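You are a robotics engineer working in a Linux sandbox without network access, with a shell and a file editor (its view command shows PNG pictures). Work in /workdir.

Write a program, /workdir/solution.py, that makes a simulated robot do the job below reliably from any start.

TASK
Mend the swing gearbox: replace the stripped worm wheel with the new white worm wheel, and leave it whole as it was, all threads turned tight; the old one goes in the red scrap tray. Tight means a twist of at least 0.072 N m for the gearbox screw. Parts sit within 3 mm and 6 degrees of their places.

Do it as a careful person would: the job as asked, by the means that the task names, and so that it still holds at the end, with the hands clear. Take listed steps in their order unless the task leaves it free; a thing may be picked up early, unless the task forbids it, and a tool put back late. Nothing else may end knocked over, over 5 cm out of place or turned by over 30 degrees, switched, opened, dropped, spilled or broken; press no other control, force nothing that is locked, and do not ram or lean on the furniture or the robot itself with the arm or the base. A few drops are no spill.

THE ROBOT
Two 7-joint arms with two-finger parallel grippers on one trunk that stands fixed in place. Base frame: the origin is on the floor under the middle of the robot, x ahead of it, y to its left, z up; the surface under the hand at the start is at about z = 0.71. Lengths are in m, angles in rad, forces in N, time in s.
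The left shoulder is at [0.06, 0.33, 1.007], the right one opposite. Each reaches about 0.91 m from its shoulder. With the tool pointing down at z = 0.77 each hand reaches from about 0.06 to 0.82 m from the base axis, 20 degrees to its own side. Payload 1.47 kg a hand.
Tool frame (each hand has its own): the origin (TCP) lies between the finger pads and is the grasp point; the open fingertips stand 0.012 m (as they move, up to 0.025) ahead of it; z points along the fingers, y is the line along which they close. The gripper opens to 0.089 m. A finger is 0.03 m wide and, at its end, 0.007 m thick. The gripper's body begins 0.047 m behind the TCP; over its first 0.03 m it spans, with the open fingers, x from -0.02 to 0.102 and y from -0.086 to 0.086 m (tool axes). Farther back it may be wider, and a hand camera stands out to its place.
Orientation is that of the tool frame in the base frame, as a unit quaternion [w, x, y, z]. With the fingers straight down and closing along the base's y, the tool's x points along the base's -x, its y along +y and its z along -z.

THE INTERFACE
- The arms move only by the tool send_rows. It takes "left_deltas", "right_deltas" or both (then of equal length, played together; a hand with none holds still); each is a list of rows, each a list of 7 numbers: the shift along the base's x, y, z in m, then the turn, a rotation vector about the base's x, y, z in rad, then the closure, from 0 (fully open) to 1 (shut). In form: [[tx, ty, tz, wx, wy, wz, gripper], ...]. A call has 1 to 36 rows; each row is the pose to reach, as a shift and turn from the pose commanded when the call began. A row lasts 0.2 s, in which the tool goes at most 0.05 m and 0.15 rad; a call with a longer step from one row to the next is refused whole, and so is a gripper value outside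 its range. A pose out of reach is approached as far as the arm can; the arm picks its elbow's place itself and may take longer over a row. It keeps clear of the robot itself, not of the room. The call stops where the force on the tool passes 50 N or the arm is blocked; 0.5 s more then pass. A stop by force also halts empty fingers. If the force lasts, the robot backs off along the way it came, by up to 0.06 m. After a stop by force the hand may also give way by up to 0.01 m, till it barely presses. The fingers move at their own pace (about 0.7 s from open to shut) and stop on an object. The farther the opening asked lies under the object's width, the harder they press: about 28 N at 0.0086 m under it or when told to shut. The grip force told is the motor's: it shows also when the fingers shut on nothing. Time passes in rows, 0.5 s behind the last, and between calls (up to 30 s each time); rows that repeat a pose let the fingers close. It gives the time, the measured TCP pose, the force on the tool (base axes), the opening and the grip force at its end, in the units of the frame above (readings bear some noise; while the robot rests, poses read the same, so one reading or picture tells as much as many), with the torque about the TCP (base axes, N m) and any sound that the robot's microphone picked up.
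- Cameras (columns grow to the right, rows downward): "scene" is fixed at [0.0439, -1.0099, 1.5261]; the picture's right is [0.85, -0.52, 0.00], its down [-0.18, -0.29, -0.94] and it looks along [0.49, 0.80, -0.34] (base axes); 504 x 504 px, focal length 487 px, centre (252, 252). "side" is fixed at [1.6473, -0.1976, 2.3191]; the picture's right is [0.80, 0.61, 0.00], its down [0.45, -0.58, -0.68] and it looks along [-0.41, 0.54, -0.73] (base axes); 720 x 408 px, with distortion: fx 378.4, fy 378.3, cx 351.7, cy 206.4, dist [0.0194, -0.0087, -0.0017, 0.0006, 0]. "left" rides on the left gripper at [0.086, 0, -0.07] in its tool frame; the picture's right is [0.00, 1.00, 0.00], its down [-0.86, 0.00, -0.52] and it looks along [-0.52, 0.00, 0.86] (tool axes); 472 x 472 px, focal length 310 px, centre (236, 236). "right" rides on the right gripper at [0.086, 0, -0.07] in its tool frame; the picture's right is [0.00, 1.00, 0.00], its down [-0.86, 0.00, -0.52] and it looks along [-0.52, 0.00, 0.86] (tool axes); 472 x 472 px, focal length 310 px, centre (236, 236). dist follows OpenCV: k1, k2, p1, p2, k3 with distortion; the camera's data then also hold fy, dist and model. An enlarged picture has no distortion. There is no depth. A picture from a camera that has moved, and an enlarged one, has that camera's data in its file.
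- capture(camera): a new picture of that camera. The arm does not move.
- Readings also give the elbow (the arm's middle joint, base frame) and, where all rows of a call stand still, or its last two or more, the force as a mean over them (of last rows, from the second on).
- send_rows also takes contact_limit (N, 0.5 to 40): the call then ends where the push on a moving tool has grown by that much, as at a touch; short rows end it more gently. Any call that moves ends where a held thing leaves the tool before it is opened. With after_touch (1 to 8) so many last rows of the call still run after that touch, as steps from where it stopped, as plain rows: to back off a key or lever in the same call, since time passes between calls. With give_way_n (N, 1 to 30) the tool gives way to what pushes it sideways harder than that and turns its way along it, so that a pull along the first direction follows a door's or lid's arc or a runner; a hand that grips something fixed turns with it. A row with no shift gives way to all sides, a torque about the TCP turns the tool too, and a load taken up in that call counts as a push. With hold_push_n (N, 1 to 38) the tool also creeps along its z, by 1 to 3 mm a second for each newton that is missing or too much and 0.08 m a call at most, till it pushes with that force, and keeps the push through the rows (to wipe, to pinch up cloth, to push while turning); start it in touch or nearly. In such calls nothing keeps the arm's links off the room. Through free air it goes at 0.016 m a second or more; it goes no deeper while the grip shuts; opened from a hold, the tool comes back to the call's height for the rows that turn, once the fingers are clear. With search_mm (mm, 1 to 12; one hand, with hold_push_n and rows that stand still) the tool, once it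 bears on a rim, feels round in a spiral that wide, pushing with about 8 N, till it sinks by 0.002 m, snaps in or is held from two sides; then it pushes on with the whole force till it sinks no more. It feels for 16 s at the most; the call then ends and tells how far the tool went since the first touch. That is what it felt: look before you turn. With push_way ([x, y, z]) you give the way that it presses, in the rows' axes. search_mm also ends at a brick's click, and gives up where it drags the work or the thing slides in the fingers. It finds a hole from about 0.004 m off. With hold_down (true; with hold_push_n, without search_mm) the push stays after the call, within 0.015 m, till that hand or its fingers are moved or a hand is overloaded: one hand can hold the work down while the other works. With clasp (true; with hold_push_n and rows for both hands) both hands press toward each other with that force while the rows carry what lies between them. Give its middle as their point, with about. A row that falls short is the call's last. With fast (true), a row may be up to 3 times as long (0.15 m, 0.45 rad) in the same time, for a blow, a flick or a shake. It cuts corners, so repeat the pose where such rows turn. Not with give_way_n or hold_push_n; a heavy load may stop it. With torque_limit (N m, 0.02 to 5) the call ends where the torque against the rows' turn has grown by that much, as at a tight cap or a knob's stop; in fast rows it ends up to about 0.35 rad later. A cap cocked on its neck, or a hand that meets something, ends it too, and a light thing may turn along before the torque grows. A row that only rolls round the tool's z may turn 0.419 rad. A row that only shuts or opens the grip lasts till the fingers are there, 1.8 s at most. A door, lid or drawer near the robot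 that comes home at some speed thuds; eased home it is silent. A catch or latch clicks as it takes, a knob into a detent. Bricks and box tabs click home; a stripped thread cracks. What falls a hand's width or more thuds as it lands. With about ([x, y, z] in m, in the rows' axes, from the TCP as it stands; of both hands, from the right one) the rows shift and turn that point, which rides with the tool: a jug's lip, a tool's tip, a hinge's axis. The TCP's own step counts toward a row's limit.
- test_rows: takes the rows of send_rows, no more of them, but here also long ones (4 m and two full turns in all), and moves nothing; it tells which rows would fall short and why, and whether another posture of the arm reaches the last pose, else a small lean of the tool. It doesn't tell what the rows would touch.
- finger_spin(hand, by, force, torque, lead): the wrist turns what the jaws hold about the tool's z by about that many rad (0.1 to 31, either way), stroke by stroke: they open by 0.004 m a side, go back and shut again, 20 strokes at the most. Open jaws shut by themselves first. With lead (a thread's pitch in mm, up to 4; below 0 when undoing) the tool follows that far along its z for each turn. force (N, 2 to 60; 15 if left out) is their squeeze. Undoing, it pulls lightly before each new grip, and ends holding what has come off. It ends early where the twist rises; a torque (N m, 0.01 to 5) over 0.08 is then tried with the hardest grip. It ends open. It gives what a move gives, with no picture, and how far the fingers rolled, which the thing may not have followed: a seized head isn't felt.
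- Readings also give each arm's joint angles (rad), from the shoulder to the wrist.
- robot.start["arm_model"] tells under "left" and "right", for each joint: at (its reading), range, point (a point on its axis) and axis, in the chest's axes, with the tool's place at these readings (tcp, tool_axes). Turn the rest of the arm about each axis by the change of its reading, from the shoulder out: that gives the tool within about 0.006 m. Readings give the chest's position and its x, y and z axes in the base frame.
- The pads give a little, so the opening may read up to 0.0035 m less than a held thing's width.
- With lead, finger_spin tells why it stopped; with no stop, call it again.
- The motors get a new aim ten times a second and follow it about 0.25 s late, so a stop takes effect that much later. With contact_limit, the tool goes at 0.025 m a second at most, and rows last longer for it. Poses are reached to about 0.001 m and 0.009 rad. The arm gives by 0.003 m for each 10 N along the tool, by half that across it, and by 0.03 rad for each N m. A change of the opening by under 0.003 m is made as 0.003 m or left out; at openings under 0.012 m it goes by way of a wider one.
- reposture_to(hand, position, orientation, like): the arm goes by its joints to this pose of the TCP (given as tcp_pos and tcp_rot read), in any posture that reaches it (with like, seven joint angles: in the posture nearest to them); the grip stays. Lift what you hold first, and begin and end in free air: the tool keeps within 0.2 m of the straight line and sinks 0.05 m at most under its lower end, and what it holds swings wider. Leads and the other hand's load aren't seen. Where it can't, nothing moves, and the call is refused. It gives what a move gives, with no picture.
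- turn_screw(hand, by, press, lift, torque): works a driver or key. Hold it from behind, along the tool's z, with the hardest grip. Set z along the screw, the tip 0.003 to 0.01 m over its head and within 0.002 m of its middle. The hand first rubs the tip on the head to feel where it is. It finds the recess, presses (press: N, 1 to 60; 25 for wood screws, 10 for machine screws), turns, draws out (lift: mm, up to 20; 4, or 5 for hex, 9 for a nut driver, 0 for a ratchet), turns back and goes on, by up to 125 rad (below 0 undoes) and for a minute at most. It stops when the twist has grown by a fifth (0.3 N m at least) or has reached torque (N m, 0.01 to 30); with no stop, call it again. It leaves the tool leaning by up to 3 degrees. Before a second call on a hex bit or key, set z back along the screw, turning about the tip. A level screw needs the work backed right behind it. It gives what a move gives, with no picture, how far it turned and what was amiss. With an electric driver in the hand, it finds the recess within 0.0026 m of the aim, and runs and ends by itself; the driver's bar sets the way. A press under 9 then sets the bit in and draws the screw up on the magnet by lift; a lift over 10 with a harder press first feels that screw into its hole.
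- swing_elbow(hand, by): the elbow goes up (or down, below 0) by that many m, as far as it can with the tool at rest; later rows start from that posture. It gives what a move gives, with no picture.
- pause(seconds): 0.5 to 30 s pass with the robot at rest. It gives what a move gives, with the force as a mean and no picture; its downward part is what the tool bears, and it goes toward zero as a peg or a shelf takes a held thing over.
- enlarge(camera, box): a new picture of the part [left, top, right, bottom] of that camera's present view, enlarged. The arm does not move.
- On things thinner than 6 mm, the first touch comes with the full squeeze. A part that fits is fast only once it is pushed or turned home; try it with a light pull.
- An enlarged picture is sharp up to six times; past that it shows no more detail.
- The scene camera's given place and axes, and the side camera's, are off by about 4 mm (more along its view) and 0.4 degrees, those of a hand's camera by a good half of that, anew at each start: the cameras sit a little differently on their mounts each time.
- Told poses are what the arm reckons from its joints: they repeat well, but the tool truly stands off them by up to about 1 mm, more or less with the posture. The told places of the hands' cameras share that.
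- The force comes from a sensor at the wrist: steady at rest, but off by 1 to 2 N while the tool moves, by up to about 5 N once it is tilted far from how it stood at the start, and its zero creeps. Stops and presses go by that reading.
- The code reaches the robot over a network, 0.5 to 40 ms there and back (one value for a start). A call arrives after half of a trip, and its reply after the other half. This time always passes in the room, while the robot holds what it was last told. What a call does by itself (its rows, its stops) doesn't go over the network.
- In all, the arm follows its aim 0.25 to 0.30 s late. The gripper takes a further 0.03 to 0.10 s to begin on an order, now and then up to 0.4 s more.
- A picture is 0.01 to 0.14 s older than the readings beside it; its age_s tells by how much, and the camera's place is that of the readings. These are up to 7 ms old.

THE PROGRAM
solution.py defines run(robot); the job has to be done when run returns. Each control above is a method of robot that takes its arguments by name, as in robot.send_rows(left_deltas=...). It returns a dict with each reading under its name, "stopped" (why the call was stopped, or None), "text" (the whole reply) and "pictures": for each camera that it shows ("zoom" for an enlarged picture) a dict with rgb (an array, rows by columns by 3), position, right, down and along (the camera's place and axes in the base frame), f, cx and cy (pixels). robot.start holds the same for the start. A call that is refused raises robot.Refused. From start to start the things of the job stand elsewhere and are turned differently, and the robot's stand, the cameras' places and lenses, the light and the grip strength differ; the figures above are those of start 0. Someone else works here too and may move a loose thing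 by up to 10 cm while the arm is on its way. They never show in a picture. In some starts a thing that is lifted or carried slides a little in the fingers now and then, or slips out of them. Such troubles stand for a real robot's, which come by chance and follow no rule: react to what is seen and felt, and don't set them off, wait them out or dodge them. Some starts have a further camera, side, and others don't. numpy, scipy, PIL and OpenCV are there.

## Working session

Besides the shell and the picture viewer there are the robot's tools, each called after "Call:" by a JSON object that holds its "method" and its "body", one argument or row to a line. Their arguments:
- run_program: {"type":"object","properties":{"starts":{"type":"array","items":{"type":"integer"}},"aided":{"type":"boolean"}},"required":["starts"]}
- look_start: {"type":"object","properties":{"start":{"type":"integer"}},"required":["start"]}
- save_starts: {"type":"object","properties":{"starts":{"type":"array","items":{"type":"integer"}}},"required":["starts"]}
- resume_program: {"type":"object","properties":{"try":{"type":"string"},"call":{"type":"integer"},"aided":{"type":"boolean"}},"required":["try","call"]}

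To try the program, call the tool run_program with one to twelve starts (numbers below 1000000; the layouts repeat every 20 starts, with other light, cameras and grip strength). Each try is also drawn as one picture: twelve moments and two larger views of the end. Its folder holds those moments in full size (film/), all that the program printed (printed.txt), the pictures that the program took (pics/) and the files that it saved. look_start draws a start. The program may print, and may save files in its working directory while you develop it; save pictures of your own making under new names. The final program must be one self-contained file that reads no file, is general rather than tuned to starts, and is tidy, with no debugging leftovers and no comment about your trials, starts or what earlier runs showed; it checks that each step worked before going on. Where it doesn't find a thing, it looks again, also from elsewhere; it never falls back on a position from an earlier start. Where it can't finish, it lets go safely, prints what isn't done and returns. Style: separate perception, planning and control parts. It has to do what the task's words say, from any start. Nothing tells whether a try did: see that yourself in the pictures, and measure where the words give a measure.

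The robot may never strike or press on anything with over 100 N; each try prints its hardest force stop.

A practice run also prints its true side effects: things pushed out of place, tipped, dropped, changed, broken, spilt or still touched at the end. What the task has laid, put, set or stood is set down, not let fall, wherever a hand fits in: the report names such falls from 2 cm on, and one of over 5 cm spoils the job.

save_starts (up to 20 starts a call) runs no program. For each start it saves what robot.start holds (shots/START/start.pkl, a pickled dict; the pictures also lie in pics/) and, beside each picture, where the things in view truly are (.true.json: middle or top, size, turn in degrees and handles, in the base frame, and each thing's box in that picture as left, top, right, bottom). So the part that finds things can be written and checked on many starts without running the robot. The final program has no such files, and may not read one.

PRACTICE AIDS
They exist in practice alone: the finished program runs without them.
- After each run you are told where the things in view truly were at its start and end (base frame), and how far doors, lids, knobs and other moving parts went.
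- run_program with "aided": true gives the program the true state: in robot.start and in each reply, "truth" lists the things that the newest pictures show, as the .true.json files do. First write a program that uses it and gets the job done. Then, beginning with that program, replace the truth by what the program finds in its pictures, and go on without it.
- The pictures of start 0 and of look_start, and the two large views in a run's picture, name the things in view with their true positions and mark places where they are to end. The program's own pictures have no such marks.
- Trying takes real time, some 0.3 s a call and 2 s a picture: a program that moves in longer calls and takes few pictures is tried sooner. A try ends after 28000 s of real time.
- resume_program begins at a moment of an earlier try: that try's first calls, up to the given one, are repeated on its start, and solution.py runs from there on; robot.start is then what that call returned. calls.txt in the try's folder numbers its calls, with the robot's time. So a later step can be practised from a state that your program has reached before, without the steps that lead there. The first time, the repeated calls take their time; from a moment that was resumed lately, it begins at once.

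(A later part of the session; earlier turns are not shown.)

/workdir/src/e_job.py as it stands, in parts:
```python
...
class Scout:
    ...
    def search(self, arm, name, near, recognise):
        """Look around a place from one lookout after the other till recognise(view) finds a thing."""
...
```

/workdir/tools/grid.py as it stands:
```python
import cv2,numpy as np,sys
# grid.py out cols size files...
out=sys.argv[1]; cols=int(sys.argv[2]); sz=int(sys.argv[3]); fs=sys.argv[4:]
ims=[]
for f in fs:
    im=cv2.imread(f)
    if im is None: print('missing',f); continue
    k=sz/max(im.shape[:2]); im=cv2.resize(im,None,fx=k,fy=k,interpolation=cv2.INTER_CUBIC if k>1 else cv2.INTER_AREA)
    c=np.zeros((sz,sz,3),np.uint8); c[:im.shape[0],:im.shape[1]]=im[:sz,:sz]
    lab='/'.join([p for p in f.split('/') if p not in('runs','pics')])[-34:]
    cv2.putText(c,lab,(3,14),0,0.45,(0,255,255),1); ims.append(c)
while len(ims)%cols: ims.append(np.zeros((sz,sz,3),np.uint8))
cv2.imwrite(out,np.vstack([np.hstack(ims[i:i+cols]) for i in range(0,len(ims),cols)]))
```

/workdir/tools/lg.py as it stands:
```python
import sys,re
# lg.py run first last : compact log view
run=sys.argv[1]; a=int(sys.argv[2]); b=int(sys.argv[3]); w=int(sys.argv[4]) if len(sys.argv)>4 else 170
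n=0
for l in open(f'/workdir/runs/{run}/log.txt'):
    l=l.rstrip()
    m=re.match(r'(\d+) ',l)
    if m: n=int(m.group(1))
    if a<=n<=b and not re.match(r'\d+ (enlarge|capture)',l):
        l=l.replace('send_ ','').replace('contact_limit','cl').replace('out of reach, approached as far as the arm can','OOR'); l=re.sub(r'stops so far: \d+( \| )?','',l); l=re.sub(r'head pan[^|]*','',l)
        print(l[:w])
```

Call:
{"method": "run_program", "body": {
  "starts": [304,305,306,307,308,309,310,311,315,302,320,321],
  "aided": true
}}

```text
start 304: the program ran to its end; ended at 1478 s after 699 calls; force stops 0; side effects: none; picture: runs/053_start304/film.png
truly, at the start (base frame, m): pedestal fan motor middle [0.469, -0.052, 0.766], turned -97.0 degrees; white worm wheel middle [0.53, -0.282, 0.736], turned -29.0 degrees; black gearbox cover middle [0.464, -0.101, 0.788], turned -97.0 degrees; gearbox screw middle [0.436, -0.068, 0.773], turned -97.0 degrees; gearbox screw middle [0.429, -0.128, 0.773], turned -97.0 degrees; gearbox screw middle [0.491, -0.135, 0.773], turned -97.0 degrees; cream pull knob middle [0.464, -0.101, 0.823], turned -97.0 degrees; gear scrap top [0.523, 0.143, 0.714], turned -90.0 degrees; red scrap tray middle [0.523, 0.143, 0.722], turned -90.0 degrees; blue screwdriver middle [0.467, -0.29, 0.733], turned -90.0 degrees; gearbox leaflet middle [0.706, -0.048, 0.844], turned -90.0 degrees; gear board middle [0.515, -0.29, 0.721], turned -90.0 degrees; copper wire middle [0.63, 0.383, 0.718]
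truly, at the end (base frame, m): pedestal fan motor middle [0.468, -0.052, 0.766], turned -97.0 degrees; white worm wheel middle [0.461, -0.102, 0.772], turned -92.0 degrees; black gearbox cover middle [0.461, -0.102, 0.788], turned -97.0 degrees; gearbox screw middle [0.435, -0.068, 0.773], turned -173.0 degrees; gearbox screw middle [0.427, -0.127, 0.773], turned -79.0 degrees; gearbox screw middle [0.488, -0.135, 0.773], turned 169.0 degrees; cream pull knob middle [0.462, -0.102, 0.823], turned -97.0 degrees; gear scrap top [0.523, 0.143, 0.714], turned -90.0 degrees; blue screwdriver middle [0.465, -0.29, 0.733], turned -91.0 degrees; gear board middle [0.515, -0.29, 0.721], turned -90.0 degrees; copper wire middle [0.63, 0.383, 0.718]; wire spool middle [0.35, 0.844, 0.785], turned -90.0 degrees
truly, parts that move: red side cutters handle turns from 0 (shut) to 38 (open) degrees: -0 at the start, -0 to -0 on the way, -0 at the end
call 343 mount_cover>mount>put_on>check_hold[cover]: the cover has slid in the fingers
The gearbox is mended.
calls 699 cpu 32

start 305: the program ran to its end; ended at 1809 s after 893 calls; force stops 0; side effects: none; picture: runs/053_start305/film.png
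truly, at the start (base frame, m): pedestal fan motor middle [0.538, 0.051, 0.766], turned -95.0 degrees; white worm wheel middle [0.61, -0.142, 0.736], turned -1.0 degrees; black gearbox cover middle [0.534, 0.001, 0.788], turned -95.0 degrees; gearbox screw middle [0.506, 0.033, 0.773], turned -95.0 degrees; gearbox screw middle [0.5, -0.026, 0.773], turned -95.0 degrees; gearbox screw middle [0.562, -0.032, 0.773], turned -95.0 degrees; cream pull knob middle [0.534, 0.001, 0.823], turned -95.0 degrees; gear scrap top [0.624, 0.239, 0.714], turned -79.0 degrees; blue screwdriver middle [0.561, -0.203, 0.733], turned -92.0 degrees; red scrap tray middle [0.624, 0.239, 0.722], turned -79.0 degrees; gear board middle [0.609, -0.205, 0.721], turned -92.0 degrees
truly, at the end (base frame, m): pedestal fan motor middle [0.538, 0.051, 0.766], turned -95.0 degrees; white worm wheel middle [0.533, 0.001, 0.772], turned 172.0 degrees; black gearbox cover middle [0.532, 0.001, 0.788], turned -95.0 degrees; gearbox screw middle [0.505, 0.034, 0.773], turned 178.0 degrees; gearbox screw middle [0.499, -0.026, 0.773], turned -92.0 degrees; gearbox screw middle [0.561, -0.032, 0.773], turned -98.0 degrees; cream pull knob middle [0.533, 0.001, 0.823], turned -95.0 degrees; stripped worm wheel middle [0.625, 0.239, 0.732], turned -65.0 degrees; gear scrap top [0.624, 0.239, 0.714], turned -79.0 degrees; blue screwdriver middle [0.563, -0.204, 0.733], turned -93.0 degrees
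call 47 remove>park>set_down>travel[white wheel]: what the right hand held has slipped from it
call 87 remove>park>set_down>travel[white wheel]: what the right hand held has slipped from it
call 323 take_out>park>inspect_rack>sight>travel: what the right hand held has slipped from it
call 362 take_out>retrieve>seize_fallen>seize>grip>stay[screw]: the fingers do not get at the fallen screw
The gearbox is mended.
calls 893 cpu 67

start 306: the program ran to its end; ended at 1399 s after 644 calls; force stops 0; side effects: none; picture: runs/053_start306/film.png
truly, at the start (base frame, m): pedestal fan motor middle [0.503, -0.058, 0.766], turned -91.0 degrees; white worm wheel middle [0.524, -0.291, 0.736], turned 8.0 degrees; black gearbox cover middle [0.502, -0.108, 0.788], turned -91.0 degrees; gearbox screw middle [0.472, -0.077, 0.773], turned -91.0 degrees; gearbox screw middle [0.47, -0.137, 0.773], turned -91.0 degrees; gearbox screw middle [0.532, -0.138, 0.773], turned -91.0 degrees; cream pull knob middle [0.502, -0.108, 0.823], turned -91.0 degrees; gear scrap top [0.525, 0.121, 0.714], turned -87.0 degrees; red scrap tray middle [0.525, 0.121, 0.722], turned -87.0 degrees; blue screwdriver middle [0.467, -0.29, 0.733], turned -90.0 degrees; gear board middle [0.515, -0.29, 0.721], turned -90.0 degrees; gearbox leaflet middle [0.706, -0.048, 0.844], turned -90.0 degrees
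truly, at the end (base frame, m): pedestal fan motor middle [0.502, -0.059, 0.766], turned -91.0 degrees; white worm wheel middle [0.501, -0.109, 0.772], turned -48.0 degrees; black gearbox cover middle [0.501, -0.109, 0.788], turned -92.0 degrees; gearbox screw middle [0.471, -0.078, 0.773], turned -168.0 degrees; gearbox screw middle [0.469, -0.138, 0.773], turned -67.0 degrees; gearbox screw middle [0.531, -0.14, 0.773], turned -153.0 degrees; cream pull knob middle [0.501, -0.109, 0.823], turned -91.0 degrees; stripped worm wheel middle [0.528, 0.117, 0.732], turned -76.0 degrees; gear scrap top [0.525, 0.121, 0.714], turned -87.0 degrees; blue screwdriver middle [0.469, -0.291, 0.733], turned -91.0 degrees; gear board middle [0.516, -0.29, 0.721], turned -90.0 degrees; copper wire middle [0.63, 0.383, 0.718]; wire spool middle [0.35, 0.844, 0.785], turned -90.0 degrees
truly, parts that move: red side cutters handle turns from 0 (shut) to 38 (open) degrees: -0 at the start, -0 to -0 on the way, -0 at the end
The gearbox is mended.
calls 644 cpu 30

start 307: the program ran to its end; ended at 1384 s after 649 calls; force stops 0; side effects: none; picture: runs/053_start307/film.png
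truly, at the start (base frame, m): pedestal fan motor middle [0.499, 0.0, 0.766], turned -88.0 degrees; white worm wheel middle [0.616, -0.232, 0.736], turned -180.0 degrees; black gearbox cover middle [0.501, -0.05, 0.788], turned -88.0 degrees; gearbox screw middle [0.469, -0.022, 0.773], turned -88.0 degrees; gearbox screw middle [0.471, -0.082, 0.773], turned -88.0 degrees; gearbox screw middle [0.533, -0.079, 0.773], turned -88.0 degrees; cream pull knob middle [0.501, -0.05, 0.823], turned -88.0 degrees; gear scrap top [0.611, 0.193, 0.714], turned -81.0 degrees; red scrap tray middle [0.611, 0.193, 0.722], turned -81.0 degrees; blue screwdriver middle [0.567, -0.24, 0.733], turned -90.0 degrees; gear board middle [0.615, -0.24, 0.721], turned -90.0 degrees; gearbox leaflet middle [0.806, 0.002, 0.844], turned -90.0 degrees
truly, at the end (base frame, m): pedestal fan motor middle [0.498, -0.002, 0.766], turned -88.0 degrees; white worm wheel middle [0.5, -0.052, 0.772], turned 122.0 degrees; black gearbox cover middle [0.5, -0.052, 0.788], turned -87.0 degrees; gearbox screw middle [0.468, -0.023, 0.773], turned -163.0 degrees; gearbox screw middle [0.471, -0.083, 0.773], turned -78.0 degrees; gearbox screw middle [0.532, -0.081, 0.773], turned -150.0 degrees; cream pull knob middle [0.5, -0.052, 0.823], turned -86.0 degrees; stripped worm wheel middle [0.611, 0.194, 0.732], turned -55.0 degrees; gear scrap top [0.611, 0.193, 0.714], turned -81.0 degrees; blue screwdriver middle [0.567, -0.241, 0.734], turned -91.0 degrees; gear board middle [0.615, -0.24, 0.721], turned -90.0 degrees
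truly, parts that move: red side cutters handle turns from 0 (shut) to 38 (open) degrees: -0 at the start, -0 to -0 on the way, -0 at the end
The gearbox is mended.
calls 649 cpu 30

start 308: the program ran to its end; ended at 1359 s after 948 calls; force stops 0; side effects: gear screw2 is still touched; picture: runs/053_start308/film.png
truly, at the start (base frame, m): pedestal fan motor middle [0.462, -0.046, 0.766], turned -42.0 degrees; white worm wheel middle [0.529, -0.261, 0.736], turned 18.0 degrees; black gearbox cover middle [0.499, -0.08, 0.788], turned -42.0 degrees; gearbox screw middle [0.456, -0.083, 0.773], turned -42.0 degrees; gearbox screw middle [0.501, -0.123, 0.773], turned -42.0 degrees; gearbox screw middle [0.542, -0.077, 0.773], turned -42.0 degrees; cream pull knob middle [0.499, -0.08, 0.823], turned -42.0 degrees; gear scrap top [0.515, 0.133, 0.714], turned -90.0 degrees; red scrap tray middle [0.515, 0.133, 0.722], turned -90.0 degrees; blue screwdriver middle [0.464, -0.298, 0.733], turned -89.0 degrees; gear board middle [0.512, -0.296, 0.721], turned -89.0 degrees; gearbox leaflet middle [0.706, -0.048, 0.844], turned -90.0 degrees; copper wire middle [0.63, 0.383, 0.718]
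truly, at the end (base frame, m): pedestal fan motor middle [0.462, -0.047, 0.766], turned -42.0 degrees; white worm wheel middle [0.302, 0.061, 0.728], turned 18.0 degrees; black gearbox cover middle [0.499, -0.08, 0.788], turned -42.0 degrees; gearbox screw middle [0.332, -0.418, 1.028], turned -45.0 degrees; cream pull knob middle [0.393, 0.128, 0.723], turned -42.0 degrees; gear scrap top [0.515, 0.133, 0.714], turned -90.0 degrees; blue screwdriver middle [0.464, -0.298, 0.733], turned -89.0 degrees; gear board middle [0.512, -0.296, 0.721], turned -89.0 degrees; wire spool middle [0.35, 0.844, 0.785], turned -90.0 degrees
truly, parts that move: red side cutters handle turns from 0 (shut) to 38 (open) degrees: -0 at the start, -0 to -0 on the way, 0 at the end; orange side cutters handle turns from 0 (shut) to 38 (open) degrees: 0 at the start, 0 to 0 on the way, 0 at the end
call 169 take_out>park>insert>travel: what the right hand held has slipped from it
call 182 take_out>retrieve>is_in_hole>inspect_rack>sight>travel: what the right hand held has slipped from it
call 278 take_out>retrieve>seize_fallen>locate_fallen>search_fallen>search>recognise>examine[screw]: the screw is not to be seen
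call 362 take_out>retrieve>seize_fallen>locate_fallen>search_fallen>search>recognise[screw]: the screw is not to be seen
call 454 take_out>retrieve>seize_fallen>locate_fallen>search_fallen>search>recognise>examine[screw]: the screw is not to be seen
call 546 take_out>retrieve>seize_fallen>locate_fallen>search_fallen>search>recognise[screw]: the screw is not to be seen
call 654 take_out>retrieve>seize_fallen>locate_fallen>search_fallen>search>recognise>examine[screw]: the screw is not to be seen
call 754 take_out>retrieve>seize_fallen>locate_fallen>search_fallen>search>recognise[screw]: the screw is not to be seen
call 846 take_out>retrieve>seize_fallen>locate_fallen>search_fallen>search>recognise[screw]: the screw is not to be seen
call 938 take_out>retrieve>seize_fallen>locate_fallen>search_fallen>search>recognise[screw]: the screw is not to be seen
Not done: take out screw 2; take out screw 3; lift off the cover; take out the collar; take out the stripped wheel and put it in the tray; put in the new wheel; put in the collar; put on the cover; put in screw 1; put in screw 2; put in screw 3; run down screw 1; run down screw 2; run down screw 3; turn the screws tight; press on the knob; see that the screwdriver is back in its cradle.
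calls 948 cpu 482

start 309: the program ran to its end; ended at 1387 s after 646 calls; force stops 0; side effects: none; picture: runs/053_start309/film.png
truly, at the start (base frame, m): pedestal fan motor middle [0.475, -0.043, 0.766], turned -94.0 degrees; white worm wheel middle [0.569, -0.257, 0.736], turned -99.0 degrees; black gearbox cover middle [0.472, -0.093, 0.788], turned -94.0 degrees; gearbox screw middle [0.443, -0.061, 0.773], turned -94.0 degrees; gearbox screw middle [0.439, -0.121, 0.773], turned -94.0 degrees; gearbox screw middle [0.501, -0.125, 0.773], turned -94.0 degrees; cream pull knob middle [0.472, -0.093, 0.823], turned -94.0 degrees; gear scrap top [0.568, 0.138, 0.714], turned -89.0 degrees; red scrap tray middle [0.568, 0.138, 0.722], turned -89.0 degrees; copper wire middle [0.68, 0.383, 0.718]; blue screwdriver middle [0.517, -0.29, 0.733], turned -90.0 degrees; gearbox leaflet middle [0.756, -0.048, 0.844], turned -90.0 degrees; gear board middle [0.565, -0.29, 0.721], turned -90.0 degrees
truly, at the end (base frame, m): pedestal fan motor middle [0.474, -0.045, 0.766], turned -94.0 degrees; white worm wheel middle [0.47, -0.094, 0.772], turned -163.0 degrees; black gearbox cover middle [0.47, -0.095, 0.788], turned -94.0 degrees; gearbox screw middle [0.441, -0.062, 0.773], turned -176.0 degrees; gearbox screw middle [0.437, -0.122, 0.773], turned -67.0 degrees; gearbox screw middle [0.499, -0.127, 0.773], turned -168.0 degrees; cream pull knob middle [0.47, -0.094, 0.823], turned -94.0 degrees; stripped worm wheel middle [0.568, 0.138, 0.732], turned -75.0 degrees; gear scrap top [0.568, 0.138, 0.714], turned -89.0 degrees; blue screwdriver middle [0.519, -0.29, 0.733], turned -90.0 degrees; gear board middle [0.565, -0.29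, 0.721], turned -90.0 degrees
truly, parts that move: red side cutters handle turns from 0 (shut) to 38 (open) degrees: -0 at the start, -0 to -0 on the way, -0 at the end
The gearbox is mended.
calls 646 cpu 31

start 310: the program ran to its end; ended at 1385 s after 640 calls; force stops 0; side effects: none; picture: runs/053_start310/film.png
truly, at the start (base frame, m): pedestal fan motor middle [0.474, -0.006, 0.766], turned -92.0 degrees; white worm wheel middle [0.52, -0.265, 0.736], turned 132.0 degrees; black gearbox cover middle [0.472, -0.056, 0.788], turned -92.0 degrees; gearbox screw middle [0.442, -0.025, 0.773], turned -92.0 degrees; gearbox screw middle [0.502, -0.087, 0.773], turned -92.0 degrees; cream pull knob middle [0.472, -0.056, 0.823], turned -92.0 degrees; gear scrap top [0.518, 0.199, 0.714], turned -90.0 degrees; blue screwdriver middle [0.467, -0.24, 0.733], turned -90.0 degrees; gear board middle [0.515, -0.24, 0.721], turned -90.0 degrees; red scrap tray middle [0.518, 0.199, 0.722], turned -90.0 degrees; gearbox leaflet middle [0.706, 0.002, 0.844], turned -90.0 degrees; copper wire middle [0.63, 0.433, 0.718]
truly, at the end (base frame, m): pedestal fan motor middle [0.473, -0.008, 0.766], turned -92.0 degrees; white worm wheel middle [0.471, -0.058, 0.772], turned 74.0 degrees; black gearbox cover middle [0.471, -0.058, 0.788], turned -91.0 degrees; gearbox screw middle [0.441, -0.027, 0.773], turned -174.0 degrees; gearbox screw middle [0.44, -0.087, 0.773], turned -72.0 degrees; gearbox screw middle [0.502, -0.089, 0.773], turned -163.0 degrees; cream pull knob middle [0.472, -0.058, 0.823], turned -91.0 degrees; stripped worm wheel middle [0.519, 0.198, 0.732], turned -68.0 degrees; gear scrap top [0.518, 0.199, 0.714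], turned -90.0 degrees; blue screwdriver middle [0.467, -0.241, 0.733], turned -91.0 degrees; gear board middle [0.515, -0.24, 0.721], turned -90.0 degrees; copper wire middle [0.63, 0.433, 0.718]; red scrap tray middle [0.518, 0.199, 0.722], turned -90.0 degrees
The gearbox is mended.
calls 640 cpu 31

start 311: the program ran to its end; ended at 1395 s after 635 calls; force stops 0; side effects: none; picture: runs/053_start311/film.png
truly, at the start (base frame, m): pedestal fan motor middle [0.432, -0.104, 0.766], turned -136.0 degrees; white worm wheel middle [0.582, -0.362, 0.737], turned -90.0 degrees; black gearbox cover middle [0.396, -0.138, 0.788], turned -136.0 degrees; gearbox screw middle [0.396, -0.095, 0.773], turned -136.0 degrees; gearbox screw middle [0.353, -0.137, 0.773], turned -136.0 degrees; gearbox screw middle [0.396, -0.182, 0.773], turned -136.0 degrees; cream pull knob middle [0.396, -0.138, 0.823], turned -136.0 degrees; gear scrap top [0.514, 0.107, 0.714], turned -83.0 degrees; blue screwdriver middle [0.467, -0.34, 0.733], turned -90.0 degrees; gear board middle [0.515, -0.34, 0.721], turned -90.0 degrees; red scrap tray middle [0.514, 0.107, 0.722], turned -83.0 degrees; gearbox leaflet middle [0.706, -0.098, 0.844], turned -90.0 degrees
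truly, at the end (base frame, m): pedestal fan motor middle [0.432, -0.105, 0.766], turned -136.0 degrees; white worm wheel middle [0.396, -0.14, 0.772], turned 90.0 degrees; black gearbox cover middle [0.395, -0.14, 0.788], turned -137.0 degrees; gearbox screw middle [0.396, -0.097, 0.773], turned -97.0 degrees; gearbox screw middle [0.353, -0.139, 0.773], turned -161.0 degrees; gearbox screw middle [0.396, -0.183, 0.773], turned -63.0 degrees; cream pull knob middle [0.396, -0.14, 0.823], turned -135.0 degrees; stripped worm wheel middle [0.515, 0.107, 0.732], turned -123.0 degrees; gear scrap top [0.514, 0.107, 0.714], turned -83.0 degrees; blue screwdriver middle [0.468, -0.34, 0.733], turned -91.0 degrees; gear board middle [0.515, -0.34, 0.721], turned -90.0 degrees; wire spool middle [0.35, 0.794, 0.785], turned -90.0 degrees; copper wire middle [0.63, 0.333, 0.718]
truly, parts that move: red side cutters handle turns from 0 (shut) to 38 (open) degrees: -0 at the start, -0 to -0 on the way, -0 at the end
The gearbox is mended.
calls 635 cpu 28

start 315: the program ran to its end; ended at 1478 s after 701 calls; force stops 0; side effects: none; picture: runs/053_start315/film.png
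truly, at the start (base frame, m): pedestal fan motor middle [0.534, 0.001, 0.766], turned -92.0 degrees; white worm wheel middle [0.62, -0.164, 0.736], turned -34.0 degrees; black gearbox cover middle [0.532, -0.049, 0.788], turned -92.0 degrees; gearbox screw middle [0.502, -0.018, 0.773], turned -92.0 degrees; gearbox screw middle [0.501, -0.078, 0.773], turned -92.0 degrees; gearbox screw middle [0.563, -0.08, 0.773], turned -92.0 degrees; cream pull knob middle [0.532, -0.049, 0.823], turned -92.0 degrees; gear scrap top [0.571, 0.191, 0.714], turned -93.0 degrees; blue screwdriver middle [0.517, -0.24, 0.733], turned -90.0 degrees; gear board middle [0.565, -0.24, 0.721], turned -90.0 degrees; gearbox leaflet middle [0.756, 0.002, 0.844], turned -90.0 degrees; red scrap tray middle [0.571, 0.191, 0.722], turned -93.0 degrees; copper wire middle [0.68, 0.433, 0.718]
truly, at the end (base frame, m): pedestal fan motor middle [0.532, 0.0, 0.766], turned -93.0 degrees; white worm wheel middle [0.53, -0.05, 0.772], turned -104.0 degrees; black gearbox cover middle [0.53, -0.05, 0.788], turned -93.0 degrees; gearbox screw middle [0.5, -0.019, 0.773], turned -173.0 degrees; gearbox screw middle [0.498, -0.079, 0.773], turned -86.0 degrees; gearbox screw middle [0.56, -0.081, 0.773], turned -145.0 degrees; cream pull knob middle [0.53, -0.05, 0.823], turned -91.0 degrees; gear scrap top [0.571, 0.191, 0.714], turned -93.0 degrees; blue screwdriver middle [0.518, -0.241, 0.733], turned -91.0 degrees; gear board middle [0.565, -0.24, 0.721], turned -90.0 degrees
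truly, parts that move: red side cutters handle turns from 0 (shut) to 38 (open) degrees: -0 at the start, -0 to -0 on the way, -0 at the end
call 635 mount_knob>mount>put_on>lift_off>rise[knob]: the knob does not go down to its seat
The gearbox is mended.
calls 701 cpu 31

start 302: the program ran to its end; ended at 1482 s after 699 calls; force stops 0; side effects: none; picture: runs/053_start302/film.png
truly, at the start (base frame, m): pedestal fan motor middle [0.529, 0.009, 0.766], turned -91.0 degrees; white worm wheel middle [0.673, -0.203, 0.736], turned -73.0 degrees; black gearbox cover middle [0.528, -0.041, 0.788], turned -91.0 degrees; gearbox screw middle [0.498, -0.011, 0.773], turned -91.0 degrees; gearbox screw middle [0.497, -0.071, 0.773], turned -91.0 degrees; gearbox screw middle [0.559, -0.072, 0.773], turned -91.0 degrees; cream pull knob middle [0.528, -0.041, 0.823], turned -91.0 degrees; gear scrap top [0.621, 0.181, 0.714], turned -91.0 degrees; blue screwdriver middle [0.567, -0.24, 0.733], turned -90.0 degrees; red scrap tray middle [0.621, 0.181, 0.722], turned -91.0 degrees; gear board middle [0.615, -0.24, 0.721], turned -90.0 degrees
truly, at the end (base frame, m): pedestal fan motor middle [0.528, 0.008, 0.766], turned -92.0 degrees; white worm wheel middle [0.526, -0.042, 0.772], turned -137.0 degrees; black gearbox cover middle [0.526, -0.043, 0.788], turned -92.0 degrees; gearbox screw middle [0.496, -0.011, 0.773], turned -179.0 degrees; gearbox screw middle [0.494, -0.071, 0.773], turned -88.0 degrees; gearbox screw middle [0.556, -0.073, 0.773], turned -173.0 degrees; cream pull knob middle [0.526, -0.042, 0.823], turned -91.0 degrees; stripped worm wheel middle [0.62, 0.183, 0.732], turned -68.0 degrees; gear scrap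 top [0.621, 0.181, 0.714], turned -91.0 degrees; blue screwdriver middle [0.569, -0.242, 0.726], turned -91.0 degrees; gear board middle [0.616, -0.241, 0.721], turned -90.0 degrees
truly, parts that move: red side cutters handle turns from 0 (shut) to 38 (open) degrees: -0 at the start, -0 to -0 on the way, -0 at the end
call 513 tighten>fetch>hand_to_left: what the right hand held has slipped from it
The gearbox is mended.
calls 699 cpu 31

start 320: the program ran to its end; ended at 1364 s after 636 calls; force stops 0; side effects: none; picture: runs/053_start320/film.png
truly, at the start (base frame, m): pedestal fan motor middle [0.497, -0.101, 0.766], turned -88.0 degrees; white worm wheel middle [0.536, -0.286, 0.736], turned 135.0 degrees; black gearbox cover middle [0.498, -0.151, 0.788], turned -88.0 degrees; gearbox screw middle [0.466, -0.122, 0.773], turned -88.0 degrees; gearbox screw middle [0.468, -0.182, 0.773], turned -88.0 degrees; gearbox screw middle [0.53, -0.18, 0.773], turned -88.0 degrees; cream pull knob middle [0.498, -0.151, 0.823], turned -88.0 degrees; gear scrap top [0.509, 0.087, 0.714], turned -80.0 degrees; blue screwdriver middle [0.467, -0.34, 0.733], turned -90.0 degrees; gear board middle [0.515, -0.34, 0.721], turned -90.0 degrees; red scrap tray middle [0.509, 0.087, 0.722], turned -80.0 degrees; gearbox leaflet middle [0.706, -0.098, 0.844], turned -90.0 degrees; copper wire middle [0.63, 0.333, 0.718]
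truly, at the end (base frame, m): pedestal fan motor middle [0.496, -0.101, 0.766], turned -89.0 degrees; white worm wheel middle [0.498, -0.151, 0.772], turned 80.0 degrees; brass clutch collar middle [0.498, -0.151, 0.795], turned -88.0 degrees; black gearbox cover middle [0.498, -0.152, 0.788], turned -88.0 degrees; gearbox screw middle [0.466, -0.122, 0.773], turned -145.0 degrees; gearbox screw middle [0.468, -0.182, 0.773], turned -49.0 degrees; gearbox screw middle [0.529, -0.181, 0.773], turned -137.0 degrees; cream pull knob middle [0.498, -0.151, 0.823], turned -88.0 degrees; stripped worm wheel middle [0.51, 0.089, 0.732], turned -77.0 degrees; gear scrap top [0.509, 0.087, 0.714], turned -80.0 degrees; blue screwdriver middle [0.469, -0.338, 0.733], turned -90.0 degrees; gear board middle [0.515, -0.34, 0.721], turned -90.0 degrees; wire spool middle [0.35, 0.794, 0.785], turned -90.0 degrees; copper wire middle [0.63, 0.333, 0.718]
truly, parts that move: red side cutters handle turns from 0 (shut) to 38 (open) degrees: -0 at the start, -0 to -0 on the way, -0 at the end
The gearbox is mended.
calls 636 cpu 28

start 321: the program ran to its end; ended at 1504 s after 710 calls; force stops 0; side effects: none; picture: runs/053_start321/film.png
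truly, at the start (base frame, m): pedestal fan motor middle [0.665, 0.045, 0.766], turned -90.0 degrees; white worm wheel middle [0.717, -0.14, 0.736], turned 73.0 degrees; black gearbox cover middle [0.665, -0.005, 0.788], turned -90.0 degrees; gearbox screw middle [0.634, 0.025, 0.773], turned -90.0 degrees; gearbox screw middle [0.634, -0.035, 0.773], turned -90.0 degrees; gearbox screw middle [0.696, -0.035, 0.773], turned -90.0 degrees; cream pull knob middle [0.665, -0.005, 0.823], turned -90.0 degrees; gear scrap top [0.676, 0.24, 0.714], turned -76.0 degrees; blue screwdriver middle [0.612, -0.187, 0.733], turned -88.0 degrees; red scrap tray middle [0.676, 0.24, 0.722], turned -76.0 degrees; gear board middle [0.66, -0.186, 0.721], turned -88.0 degrees
truly, at the end (base frame, m): pedestal fan motor middle [0.666, 0.045, 0.766], turned -90.0 degrees; white worm wheel middle [0.666, -0.005, 0.772], turned 7.0 degrees; black gearbox cover middle [0.665, -0.005, 0.788], turned -90.0 degrees; gearbox screw middle [0.635, 0.025, 0.773], turned 173.0 degrees; gearbox screw middle [0.635, -0.035, 0.773], turned -67.0 degrees; gearbox screw middle [0.697, -0.035, 0.773], turned -149.0 degrees; cream pull knob middle [0.666, -0.005, 0.823], turned -89.0 degrees; gear scrap top [0.676, 0.24, 0.714], turned -76.0 degrees
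truly, parts that move: red side cutters handle turns from 0 (shut) to 38 (open) degrees: -0 at the start, -0 to -0 on the way, -0 at the end
call 343 mount_cover>mount>fetch>pick_up>grasp>grip>stay[cover]: the fingers did not find the cover
The gearbox is mended.
calls 710 cpu 33
```

```bash
cd /workdir; python tools/lg.py 053_start308 155 200 230
```

```text
155 333 r 0.5001 -0.1235 0.8043 h2.690 F -2.5 0.2 0.5 Tz 0.0 o 0.0086 J -0.1 -0.3 -2.07 n=1
156 334 r 0.5001 -0.1235 0.8043 h2.688 F -2.0 1.2 -2.1 Tz 0.02 o 0.0086 J -0.1 -0.3 -2.07 n=1
157 334 r 0.5002 -0.1235 0.8043 h2.688 F -0.8 1.9 -5.0 Tz 0.01 o 0.0086 J -0.1 -0.3 -2.07 n=1
>> take_out>draw_out>stroke
158 341 r 0.5003 -0.1234 0.8045 h2.690 F -0.2 -0.5 0.1 Tz 0.0 o 0.0086 J -0.1 -0.3 -2.06 n=24
>> take_out>draw_out>draw_up
159 342 r 0.5002 -0.1236 0.8051 h2.686 F 0.1 -0.3 -0.2 Tz 0.0 o 0.0086 J -0.1 -0.3 -2.06 n=1
160 343 r 0.5003 -0.1236 0.8051 h2.686 F 0.1 -0.2 -0.2 Tz 0.0 o 0.0086 J -0.1 -0.3 -2.06 n=1
161 343 r 0.5003 -0.1237 0.8062 h2.686 F 0.1 -0.2 -0.1 Tz 0.0 o 0.0086 J -0.1 -0.3 -2.06 n=1
162 344 r 0.5004 -0.1236 0.8073 h2.686 F 0.0 -0.3 -0.2 Tz 0.01 o 0.0086 J -0.1 -0.3 -2.06 n=1
163 345 r 0.5004 -0.1236 0.8073 h2.686 F 0.0 -0.2 -0.2 Tz 0.01 o 0.0086 J -0.1 -0.3 -2.06 n=1
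164 346 r 0.5001 -0.1238 0.8084 h2.686 F 0.0 -0.2 -0.1 Tz 0.01 o 0.0086 J -0.1 -0.3 -2.06 n=1
165 346 r 0.5005 -0.124 0.8092 h2.686 F 0.1 -0.1 0.0 Tz 0.0 o 0.0086 J -0.1 -0.3 -2.06 n=1
>> take_out>park>inspect_rack>sight>travel
166 352 r 0.5577 -0.2953 0.8787 h-1.554 F 0.5 0.0 0.2 Tz 0.01 o 0.0086 J -0.0 -0.0 1.64 n=25
>> take_out>park>inspect_rack>sight
## truth screws [0.542, -0.077, 0.773] 0 [0.557, -0.313, 0.725] 0 [0.558, -0.295, 0.853] 0
## find_pattern [ 0.5573 -0.3452] -1.5436 sc [1.11 2.09 2.02] off [0.2 0.1 0.1]
>> take_out>park>insert>travel
168 355 r 0.558 -0.3532 0.8792 h-1.554 F 0.2 -0.3 0.1 Tz 0.0 o 0.0079 J -0.1 -0.0 1.51 n=7
169 355 r 0.5575 -0.3528 0.8753 h-1.554 F 0.1 -0.2 -0.1 Tz 0.0 o 0.0 J -0.1 -0.0 1.51 n=3 cl=8 stopped in row 1 (right hand): the held thing left the tool; the commanded pose is now the measured one
## TROUBLE what the right hand held has slipped from it
>>
## truth screws [0.542, -0.077, 0.773] 0 [0.557, -0.313, 0.725] 0 [0.559, -0.356, 0.905] 58
## truth screws [0.542, -0.077, 0.773] 0 [0.557, -0.313, 0.725] 0 [0.559, -0.356, 0.905] 57
>> let_go>stay
172 356 l 0.33 0.45 0.9999 h0.419 F 0.2 0.1 -0.2 Tz 0.0 o 0.0 J -0.4 -0.0 0.01 n=3
173 358 r 0.5575 -0.3528 0.8753 h-1.554 F 0.2 -0.1 0.1 Tz 0.0 o 0.0 J -0.1 -0.0 1.51 n=3
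>> let_go>rest>rise
174 358 l 0.33 0.45 0.9999 h0.419 F 0.5 -0.1 -0.2 Tz 0.01 o 0.0 J -0.4 -0.0 0.01 n=1
>> let_go>rest
175 359 l 0.33 0.45 0.9999 h0.419 F 0.3 0.0 -0.3 Tz 0.01 o 0.0 J -0.4 -0.0 0.01 n=1
>> let_go>rest>arrange
176 360 repos l 0.33 0.45 0.9999 h0.419 F 0.4 0.1 -0.3 Tz 0.0 o 0.0 J -0.4 -0.0 0.01
>> let_go>rest>rise
177 361 r 0.5575 -0.3535 0.909 h-1.554 F 0.3 -0.3 0.2 Tz 0.01 o 0.0 J -0.1 -0.0 1.51 n=1
>> let_go>rest
178 364 r 0.3308 -0.4203 0.9991 h-1.554 F 0.1 -0.2 -0.1 Tz 0.0 o 0.0 J -0.2 -0.0 1.28 n=7
>> let_go>rest>arrange
179 366 repos r 0.3308 -0.4197 0.9998 h-0.325 F 0.1 -0.1 -0.1 Tz 0.01 o 0.0 J -0.3 -0.0 0.01
>> take_out>retrieve>is_in_hole>inspect>sight_gearbox>sight>travel
180 369 r 0.4663 -0.1169 0.9145 h0.839 F 0.0 -0.3 0.0 Tz 0.01 o 0.0 J 0.1 -0.0 -0.35 n=11
>> take_out>retrieve>is_in_hole>inspect>sight_gearbox>sight
## truth screws [0.465, -0.113, 0.943] 34 [0.542, -0.077, 0.773] 0 [0.557, -0.313, 0.725] 0
## find_pattern [ 0.4986 -0.0806] 2.4093 sc [1.78 0.19 1.24] off [0.1 0.1 0.1]
>> take_out>retrieve>is_in_hole>inspect_rack>sight>travel
182 371 r 0.4668 -0.1171 0.9133 h0.736 F 0.3 -0.3 0.0 Tz 0.0 o 0.0 J 0.1 -0.0 -0.25 n=13 stopped in row 2 (right hand): the held thing left the tool; the commanded pose is now the measured one
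## TROUBLE what the right hand held has slipped from it
>>
## truth screws [0.466, -0.114, 0.941] 40 [0.542, -0.077, 0.773] 0 [0.557, -0.313, 0.725] 0
## truth screws [0.465, -0.114, 0.941] 40 [0.542, -0.077, 0.773] 0 [0.557, -0.313, 0.725] 0
>> let_go>stay
185 372 l 0.3299 0.4498 1.0 h0.419 F 0.3 0.2 -0.3 Tz 0.0 o 0.0 J -0.4 -0.0 0.01 n=3
186 373 r 0.4666 -0.1169 0.9134 h0.741 F 0.1 -0.3 -0.2 Tz 0.0 o 0.0 J 0.1 -0.0 -0.25 n=3
>> let_go>rest>rise
187 374 l 0.3299 0.4498 1.0 h0.419 F 0.4 0.1 -0.1 Tz 0.01 o 0.0 J -0.4 -0.0 0.01 n=1
>> let_go>rest
188 375 l 0.3299 0.4498 1.0 h0.419 F 0.4 0.3 -0.2 Tz 0.0 o 0.0 J -0.4 -0.0 0.01 n=1
>> let_go>rest>arrange
189 376 repos l 0.3299 0.4498 1.0 h0.419 F 0.4 -0.1 0.0 Tz 0.01 o 0.0 J -0.4 -0.0 0.01
>> let_go>rest>rise
190 376 r 0.4666 -0.1169 0.9134 h0.741 F 0.1 -0.2 -0.1 Tz 0.01 o 0.0 J 0.1 -0.0 -0.25 n=1
>> let_go>rest
191 380 r 0.3303 -0.4192 0.9992 h0.738 F 0.0 -0.4 0.0 Tz 0.0 o 0.0 J -0.1 -0.1 -0.95 n=9
>> let_go>rest>arrange
192 382 repos r 0.3302 -0.4202 1.0006 h-0.317 F 0.2 -0.3 -0.2 Tz 0.01 o 0.0 J -0.3 -0.0 -0.0
>> take_out>retrieve>is_in_hole>inspect>sight_gearbox>sight>travel
193 385 r 0.466 -0.1155 0.913 h0.834 F 0.2 -0.4 -0.1 Tz 0.01 o 0.0 J 0.1 -0.0 -0.33 n=11
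>> take_out>retrieve>is_in_hole>inspect>sight_gearbox>sight
## truth screws [0.465, -0.113, 0.941] 41 [0.542, -0.077, 0.773] 0 [0.557, -0.313, 0.725] 0
## find_pattern [ 0.4989 -0.0806] 2.4095 sc [1.7 0.17 1.26] off [0. 0.1 0. ]
>> take_out>retrieve>is_in_hole>inspect_rack>sight>travel
195 390 r 0.5579 -0.2958 0.8785 h-1.554 F 0.2 -0.3 -0.3 Tz 0.0 o 0.0 J -0.0 -0.0 1.64 n=13
>> take_out>retrieve>is_in_hole>inspect_rack>sight
## truth screws [0.542, -0.077, 0.773] 0 [0.557, -0.313, 0.725] 0 [0.561, -0.296, 0.907] 41
## find_pattern [ 0.5572 -0.3454] -1.5436 sc [1.12 0.51 2.05] off [0.2 1.4 0.1]
>> take_out>retrieve>is_in_hole>inspect_rack>sight>travel
197 392 r 0.5181 -0.318 0.8788 h-0.559 F 0.2 -0.2 -0.1 Tz 0.01 o 0.0 J -0.1 -0.0 0.59 n=7
>> take_out>retrieve>is_in_hole>inspect_rack>sight
## truth screws [0.52, -0.316, 0.907] 41 [0.542, -0.077, 0.773] 0 [0.557, -0.313, 0.725] 0
## find_pattern [ 0.5566 -0.3454] -1.5475 sc [1.05 0.54 2.01] off [0.2 1.5 0.1]
>> take_out>retrieve>seize_fallen>locate_fallen>examine>travel[screw]
199 394 r 0.5336 -0.311 0.8811 h-1.045 F 0.2 -0.5 -0.2 Tz 0.0 o 0.0 J -0.1 -0.0 1.1 n=5
>> take_out>retrieve>seize_fallen>locate_fallen>examine[screw]
## truth screws [0.536, -0.31, 0.909] 41 [0.542, -0.077, 0.773] 0 [0.557, -0.313, 0.725] 0
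>> take_out>retrieve>seize_fallen>locate_fallen>examine>travel[screw]
```

```bash
cd /workdir && ls runs/053_start308/p1[6-9]*.png | head -20; python tools/grid.py tmp/g.png 3 470 runs/053_start308/p167.png runs/053_start308/p170.png runs/053_start308/p183.png
```

```text
runs/053_start308/p167.png
runs/053_start308/p170.png
runs/053_start308/p171.png
runs/053_start308/p181.png
runs/053_start308/p183.png
runs/053_start308/p184.png
runs/053_start308/p194.png
runs/053_start308/p196.png
runs/053_start308/p198.png
```

View /workdir/tmp/g.png

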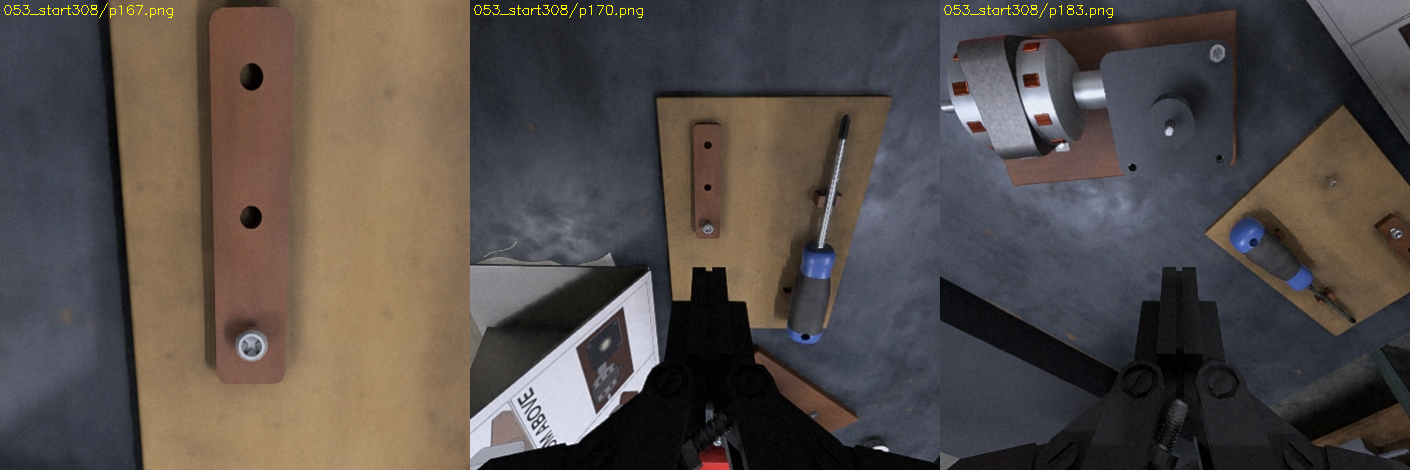

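```bash
cd /workdir && for d in runs/*; do s=${d##*start}; if [ $((s % 20)) -eq 8 ]; then echo "$d: $(grep -v '^calls' $d/printed.txt 2>/dev/null | head -3 | cut -c1-130 | tr '\n' '|')"; fi; done; sed -n 1,3p runs/043_start1008/calls.txt; grep -n "SCREW\b" src/a_head.py; grep -n "def turning_place" -A8 src/c_plan.py
```

```text
runs/016_start8: FAILED Refused('row 2 steps farther than a row can; nothing moved') 0|
runs/017_start8: FAILED Unfinished('stuck cream pull knob') 34|
runs/021_start108: at call 146 traced>set_down>travel[stripped wheel]|Not finished: the right arm does not reach [0.385 0.125 0.781].|
runs/023_start108: The gearbox is mended.|
runs/030_start148: call 444 tighten>tighten>aim_at>measure_tip>travel: what the right hand held has slipped from it|CRASH Exception('slip stop') 456 |
runs/033_start148: The gearbox is mended.|
runs/034_start168: The gearbox is mended.|knob [ 0.404 -0.294  0.72 ] 78 [0.022, 0.022, 0.026] [0.704, 0.737]|collar [0.26  0.042 0.72 ] 90 [0.019, 0.019, 0.01] [0.707, 0.732]|
runs/042_start208: The gearbox is mended.|foot 0.009800000000000031|The gearbox is mended.|
runs/043_start1008: Trouble: a screw's tip is not to be felt.|Trouble: the screw is not to be seen.|Trouble: the fingers do not get at the fallen screw.|
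runs/044_start1008: The gearbox is mended.|
runs/045_start1008: time_s: 349.2 | right_tcp_pos: [0.5584, -0.3532, 0.7733] | right_tcp_rot: [0.001, 0.714, -0.7, -0.001] | right_ft_force: [0.1, -0.|[([0.557, -0.314, 0.725], 0), ([0.558, -0.353, 0.746], 0), ([0.542, -0.077, 0.773], 0)]|
runs/046_start1008: time_s: 352.1 | right_tcp_pos: [0.5588, -0.3532, 0.7594] | right_tcp_rot: [0.0, 0.714, -0.7, -0.001] | right_ft_force: [0.1, -0.1,|[([0.557, -0.314, 0.725], 0), ([0.559, -0.353, 0.733], 0)]|
runs/047_start228: The gearbox is mended.|kind 0 ([0.475, -0.246, 0.733], 27.0, 65) OK 117 138|kind 1 ([0.508, -0.366, 0.734], -80.0, 43) OK 159 183|
runs/053_start308: call 169 take_out>park>insert>travel: what the right hand held has slipped from it|call 182 take_out>retrieve>is_in_hole>inspect_rack>sight>travel: what the right hand held has slipped from it|call 278 take_out>retrieve>seize_fallen>locate_fallen>search_fallen>search>recognise>examine[screw]: the screw is not to be seen|
1 0.9 s send_rows
2 4.4 s send_rows
3 6.7 s reposture_to
209:SCREW = Part("screw", 0.015, 0.0087, 0.006, HEAD_TOP + THREAD - 0.015, "grey",
214:HELD_SCREW = replace(SCREW, rims=(Rim(0.0045, 0.001, FAR), Rim(0.0028)))
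289:def turning_place(driver):
290-    """A place of the bench in front of the board, beside which the right wrist can hang over the edge."""
291-    return driver.butt + [0.17, -0.11] @ board_axes(driver)
292-
293-
294-def handover_place(driver):
295-    """Where the driver's neck is while it passes from hand to hand: well within the bench's edges."""
296-    return at([min(driver.butt[0] - 0.02, 0.52), driver.butt[1] + 0.08], TABLE + 0.29)
297-
```

```bash
cd /workdir && grep -l "take_out.*slipped\|put_in.*slipped" runs/0[3-5]*/printed.txt | while read f; do echo "$f: $(grep 'slipped' $f | cut -c1-90 | head -5| tr '\n' '|')"; done | cut -c1-420 | head -50
```

```text
runs/030_start132/printed.txt: call 102 take_out>park>inspect_rack>sight>travel: what the right hand held has slipped fro|
runs/035_start132/printed.txt: call 142 take_out>retrieve>seize_fallen>turn_over>lay>lean_over>travel[screw]: what the ri|call 609 take_out>undo>fetch>take_from_left: what the right hand held has slipped from it|
runs/037_start172/printed.txt: call 145 experiment>take_out>retrieve>lean_over>travel: what the right hand held has slipp|call 1014 experiment>fetch>pick_up>stand_up>turn_over>lay>lean_over>travel[white wheel]: w|call 1063 experiment>fetch>pick_up>stand_up>turn_over>lay>lean_over>travel[knob]: what the|call 1542 experiment>let_go>park>set_down>travel[white wheel]: what the right hand held ha|
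runs/041_start171/printed.txt: call 402 experiment>fetch>pick_up>stand_up>turn_over>lay>lean_over>travel[knob]: what the |call 708 experiment>put_in>retrieve>lean_over>travel[collar]: what the right hand held has|call 821 experiment>let_go>park>lay>lean_over>travel[screw]: what the right hand held has |call 991 experiment>put_in>retrieve>lean_over>travel[collar]: what the right hand held has|
runs/041_start172/printed.txt: call 107 experiment>take_out>park>insert>travel: what the right hand held has slipped from|
runs/049_start313/printed.txt: call 206 take_out>park>inspect_rack>sight>travel: what the right hand held has slipped fro|
runs/053_start305/printed.txt: call 47 remove>park>set_down>travel[white wheel]: what the right hand held has slipped fro|call 87 remove>park>set_down>travel[white wheel]: what the right hand held has slipped fro|call 323 take_out>park>inspect_rack>sight>travel: what the right hand held has slipped fro|
runs/053_start308/printed.txt: call 169 take_out>park>insert>travel: what the right hand held has slipped from it|call 182 take_out>retrieve>is_in_hole>inspect_rack>sight>travel: what the right hand held |
```

```bash
cd /workdir && cat > tmp/op.py <<'EOF'
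import re,glob,collections
rows=[]
for f in sorted(glob.glob('runs/0[345]*/log.txt')):
    where='';seq=[];out=[]
    for l in open(f):
        if l.startswith('>>'): where=l[2:].strip(); continue
        if l.startswith('## truth screws') and 'insert' in where and 'take_out' in where:
            t=re.findall(r'\[([^\]]*)\] (\d+)',l)
            for c,tilt in t:
                z=float(c.split(',')[2])
                if 0.727<z<0.76: seq.append(f't{tilt}')
        m=re.search(r' o ([\d.]+) ',l)
        if m and where.startswith('take_out>park') and ('travel' in where or 'touch_tip' in where):
            seq.append(round(float(m.group(1))*1e4))
        elif m and seq and not where.startswith('take_out>park'):
            out.append(seq); seq=[]
    for k,s in enumerate(out):
        rows.append((f.split('/')[1],k,s))
print(len(rows))
c=collections.Counter(min(x for x in s if not isinstance(x,str)) for _,_,s in rows); print(sorted(c.items()))
for r in rows:
    v=[x for x in r[2] if not isinstance(x,str)]
    if min(v)<85 or max(v)-min(v)>1 or any(isinstance(x,str) and int(x[1:])>3 for x in r[2]): print(r)
EOF
python tmp/op.py; sed -n 150,218p src/a_head.py
```

```text
170

    @property
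    def width(self):
        return 2 * max(radius for _, radius in self.outline)

    @property
    def thickness(self):
        return 2 * max(height for height, radius in self.outline if 2 * radius == self.width)

    def extent(self, angle):
        """How far the part reaches from its middle in a direction that makes an angle with its foot end."""
        return max(radius * np.sin(angle) - height * np.cos(angle) for height, radius in self.outline)


def shape(outline_mm, tilts_degrees):
    return Shape(tuple((height / 1000, radius / 1000) for height, radius in outline_mm),
                 tuple(np.radians(tilts_degrees)))


@dataclass(frozen=True)
class Part:
    """A part of the gearbox: its size, how deep the fingers take it, and where its foot sits."""
    name: str
    height: float
    width: float
    depth: float
    seat: float
    colour: str
    rims: tuple
    shape: Shape = None
    slack: float = 0.016

    @property
    def hang(self):
        """How far the foot hangs under the grasp point."""
        return FINGERTIP + self.height - self.depth

    @property
    def open_gap(self):
        return self.width + self.slack

    @property
    def clear(self):
        """The height of the grasp point at which the foot passes well over the spindle."""
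        return SPINDLE_TOP + 0.018 + self.hang


WHEEL_RIMS = (Rim(0.0074), Rim(0.003, shade=DARK))
WHEEL_SHAPE = shape([(-9.5, 7.3), (-5, 7.3), (-5, 14), (5, 14), (5, 7.4), (26.5, 7.4)], [0, 33, 108, 180])
KNOB = Part("knob", 0.026, 0.0216, 0.019, TABLE + 0.100, "white",
            (Rim(0.009, shade=BRIGHT), Rim(0.0109, 0.0023, shade=BRIGHT)),
            shape([(-19, 7.6), (-7, 7.6), (-4.7, 10.9), (4.7, 10.9), (7, 9)], [0, 78, 90, 180]))
COVER = Part("cover", 0.031, 0.0268, 0.017, HOUSING_TOP, "grey",
             (Rim(0.0135), Rim(0.0029, shade=DARK)))
COLLAR = Part("collar", 0.010, 0.0187, 0.0088, TABLE + 0.080, "yellow",
              (Rim(0.0095), Rim(0.003, 0.0003)),
              shape([(-5, 9.5), (5, 9.5)], [0, 90]))
OLD_WHEEL = Part("stripped wheel", 0.036, 0.0145, 0.015, TABLE + 0.044, "yellow", WHEEL_RIMS, WHEEL_SHAPE)
NEW_WHEEL = Part("white wheel", 0.036, 0.0145, 0.015, TABLE + 0.044, "white", WHEEL_RIMS, WHEEL_SHAPE)
SCREW = Part("screw", 0.015, 0.0087, 0.006, HEAD_TOP + THREAD - 0.015, "grey",
             (Rim(0.0036, shade=BRIGHT), Rim(0.0027, shade=DARK),
              Rim(0.0045, 0.001, FAR, BRIGHT), Rim(0.0045, HEAD, NEAR)),
             shape([(-12.4, 1.9), (-11.6, 2.5), (-1.5, 2.5), (-1.5, 4.5), (1.5, 4.5), (2.6, 3.6)], [77, 180]),
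             slack=0.0065)
HELD_SCREW = replace(SCREW, rims=(Rim(0.0045, 0.001, FAR), Rim(0.0028)))
THREADED_HOLE = (Rim(0.0024, shade=DARK),)
PLAIN_HOLE = (Rim(0.0028, shade=DARK),)
COVERED_HOLE = (Rim(0.0028),)
Traceback (most recent call last):
  File "/workdir/tmp/op.py", line 20, in <module>
    c=collections.Counter(min(x for x in s if not isinstance(x,str)) for _,_,s in rows); print(sorted(c.items()))
  File "/workdir/tmp/op.py", line 20, in <genexpr>
    c=collections.Counter(min(x for x in s if not isinstance(x,str)) for _,_,s in rows); print(sorted(c.items()))
                          ~~~^^^^^^^^^^^^^^^^^^^^^^^^^^^^^^^^^^^^^^^
ValueError: min() iterable argument is empty
```

```bash
cd /workdir && cat runs/045_start1008/printed.txt | cut -c1-420 | head -20; echo; cat runs/046_start1008/printed.txt | cut -c1-420 | head; sed -n 155,175p runs/043_start1008/calls.txt
```

```text
time_s: 349.2 | right_tcp_pos: [0.5584, -0.3532, 0.7733] | right_tcp_rot: [0.001, 0.714, -0.7, -0.001] | right_ft_force: [0.1, -0.1, 0.4] | right_torque: [0.02, 0.01, -0.02] | right_opening: 0.0089 | right_grip_force: 27.8 | right_joint angles: [-0.086, 0.403, 0.038, 2.126, -0.028, 0.616, 1.525] | right_elbow: [0.223, -0.3419, 1.2562] | right joints allow a turn about the tool's z of: [2.269, -5.236] | head pan, tilt
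[([0.557, -0.314, 0.725], 0), ([0.558, -0.353, 0.746], 0), ([0.542, -0.077, 0.773], 0)]

time_s: 352.1 | right_tcp_pos: [0.5588, -0.3532, 0.7594] | right_tcp_rot: [0.0, 0.714, -0.7, -0.001] | right_ft_force: [0.1, -0.1, 0.6] | right_torque: [0.02, 0.0, -0.01] | right_opening: 0.0089 | right_grip_force: 27.8 | right_joint angles: [-0.082, 0.436, 0.035, 2.126, -0.028, 0.583, 1.527] | right_elbow: [0.231, -0.3419, 1.2502] | right joints allow a turn about the tool's z of: [2.269, -5.236] | head pan, tilt: [
[([0.557, -0.314, 0.725], 0), ([0.559, -0.353, 0.733], 0)]
155 333.1 s send_rows
156 333.8 s send_rows
157 334.6 s send_rows
158 335.4 s send_rows
159 336.2 s send_rows
160 341.9 s send_rows
161 342.0 s enlarge
162 344.3 s send_rows
163 349.2 s send_rows
164 352.7 s send_rows
165 353.9 s send_rows
166 355.1 s send_rows
167 355.9 s send_rows
168 356.6 s send_rows
169 357.4 s reposture_to
170 358.8 s send_rows
171 360.9 s send_rows
172 363.1 s reposture_to
173 367.8 s send_rows
174 367.9 s enlarge
175 372.2 s send_rows
```

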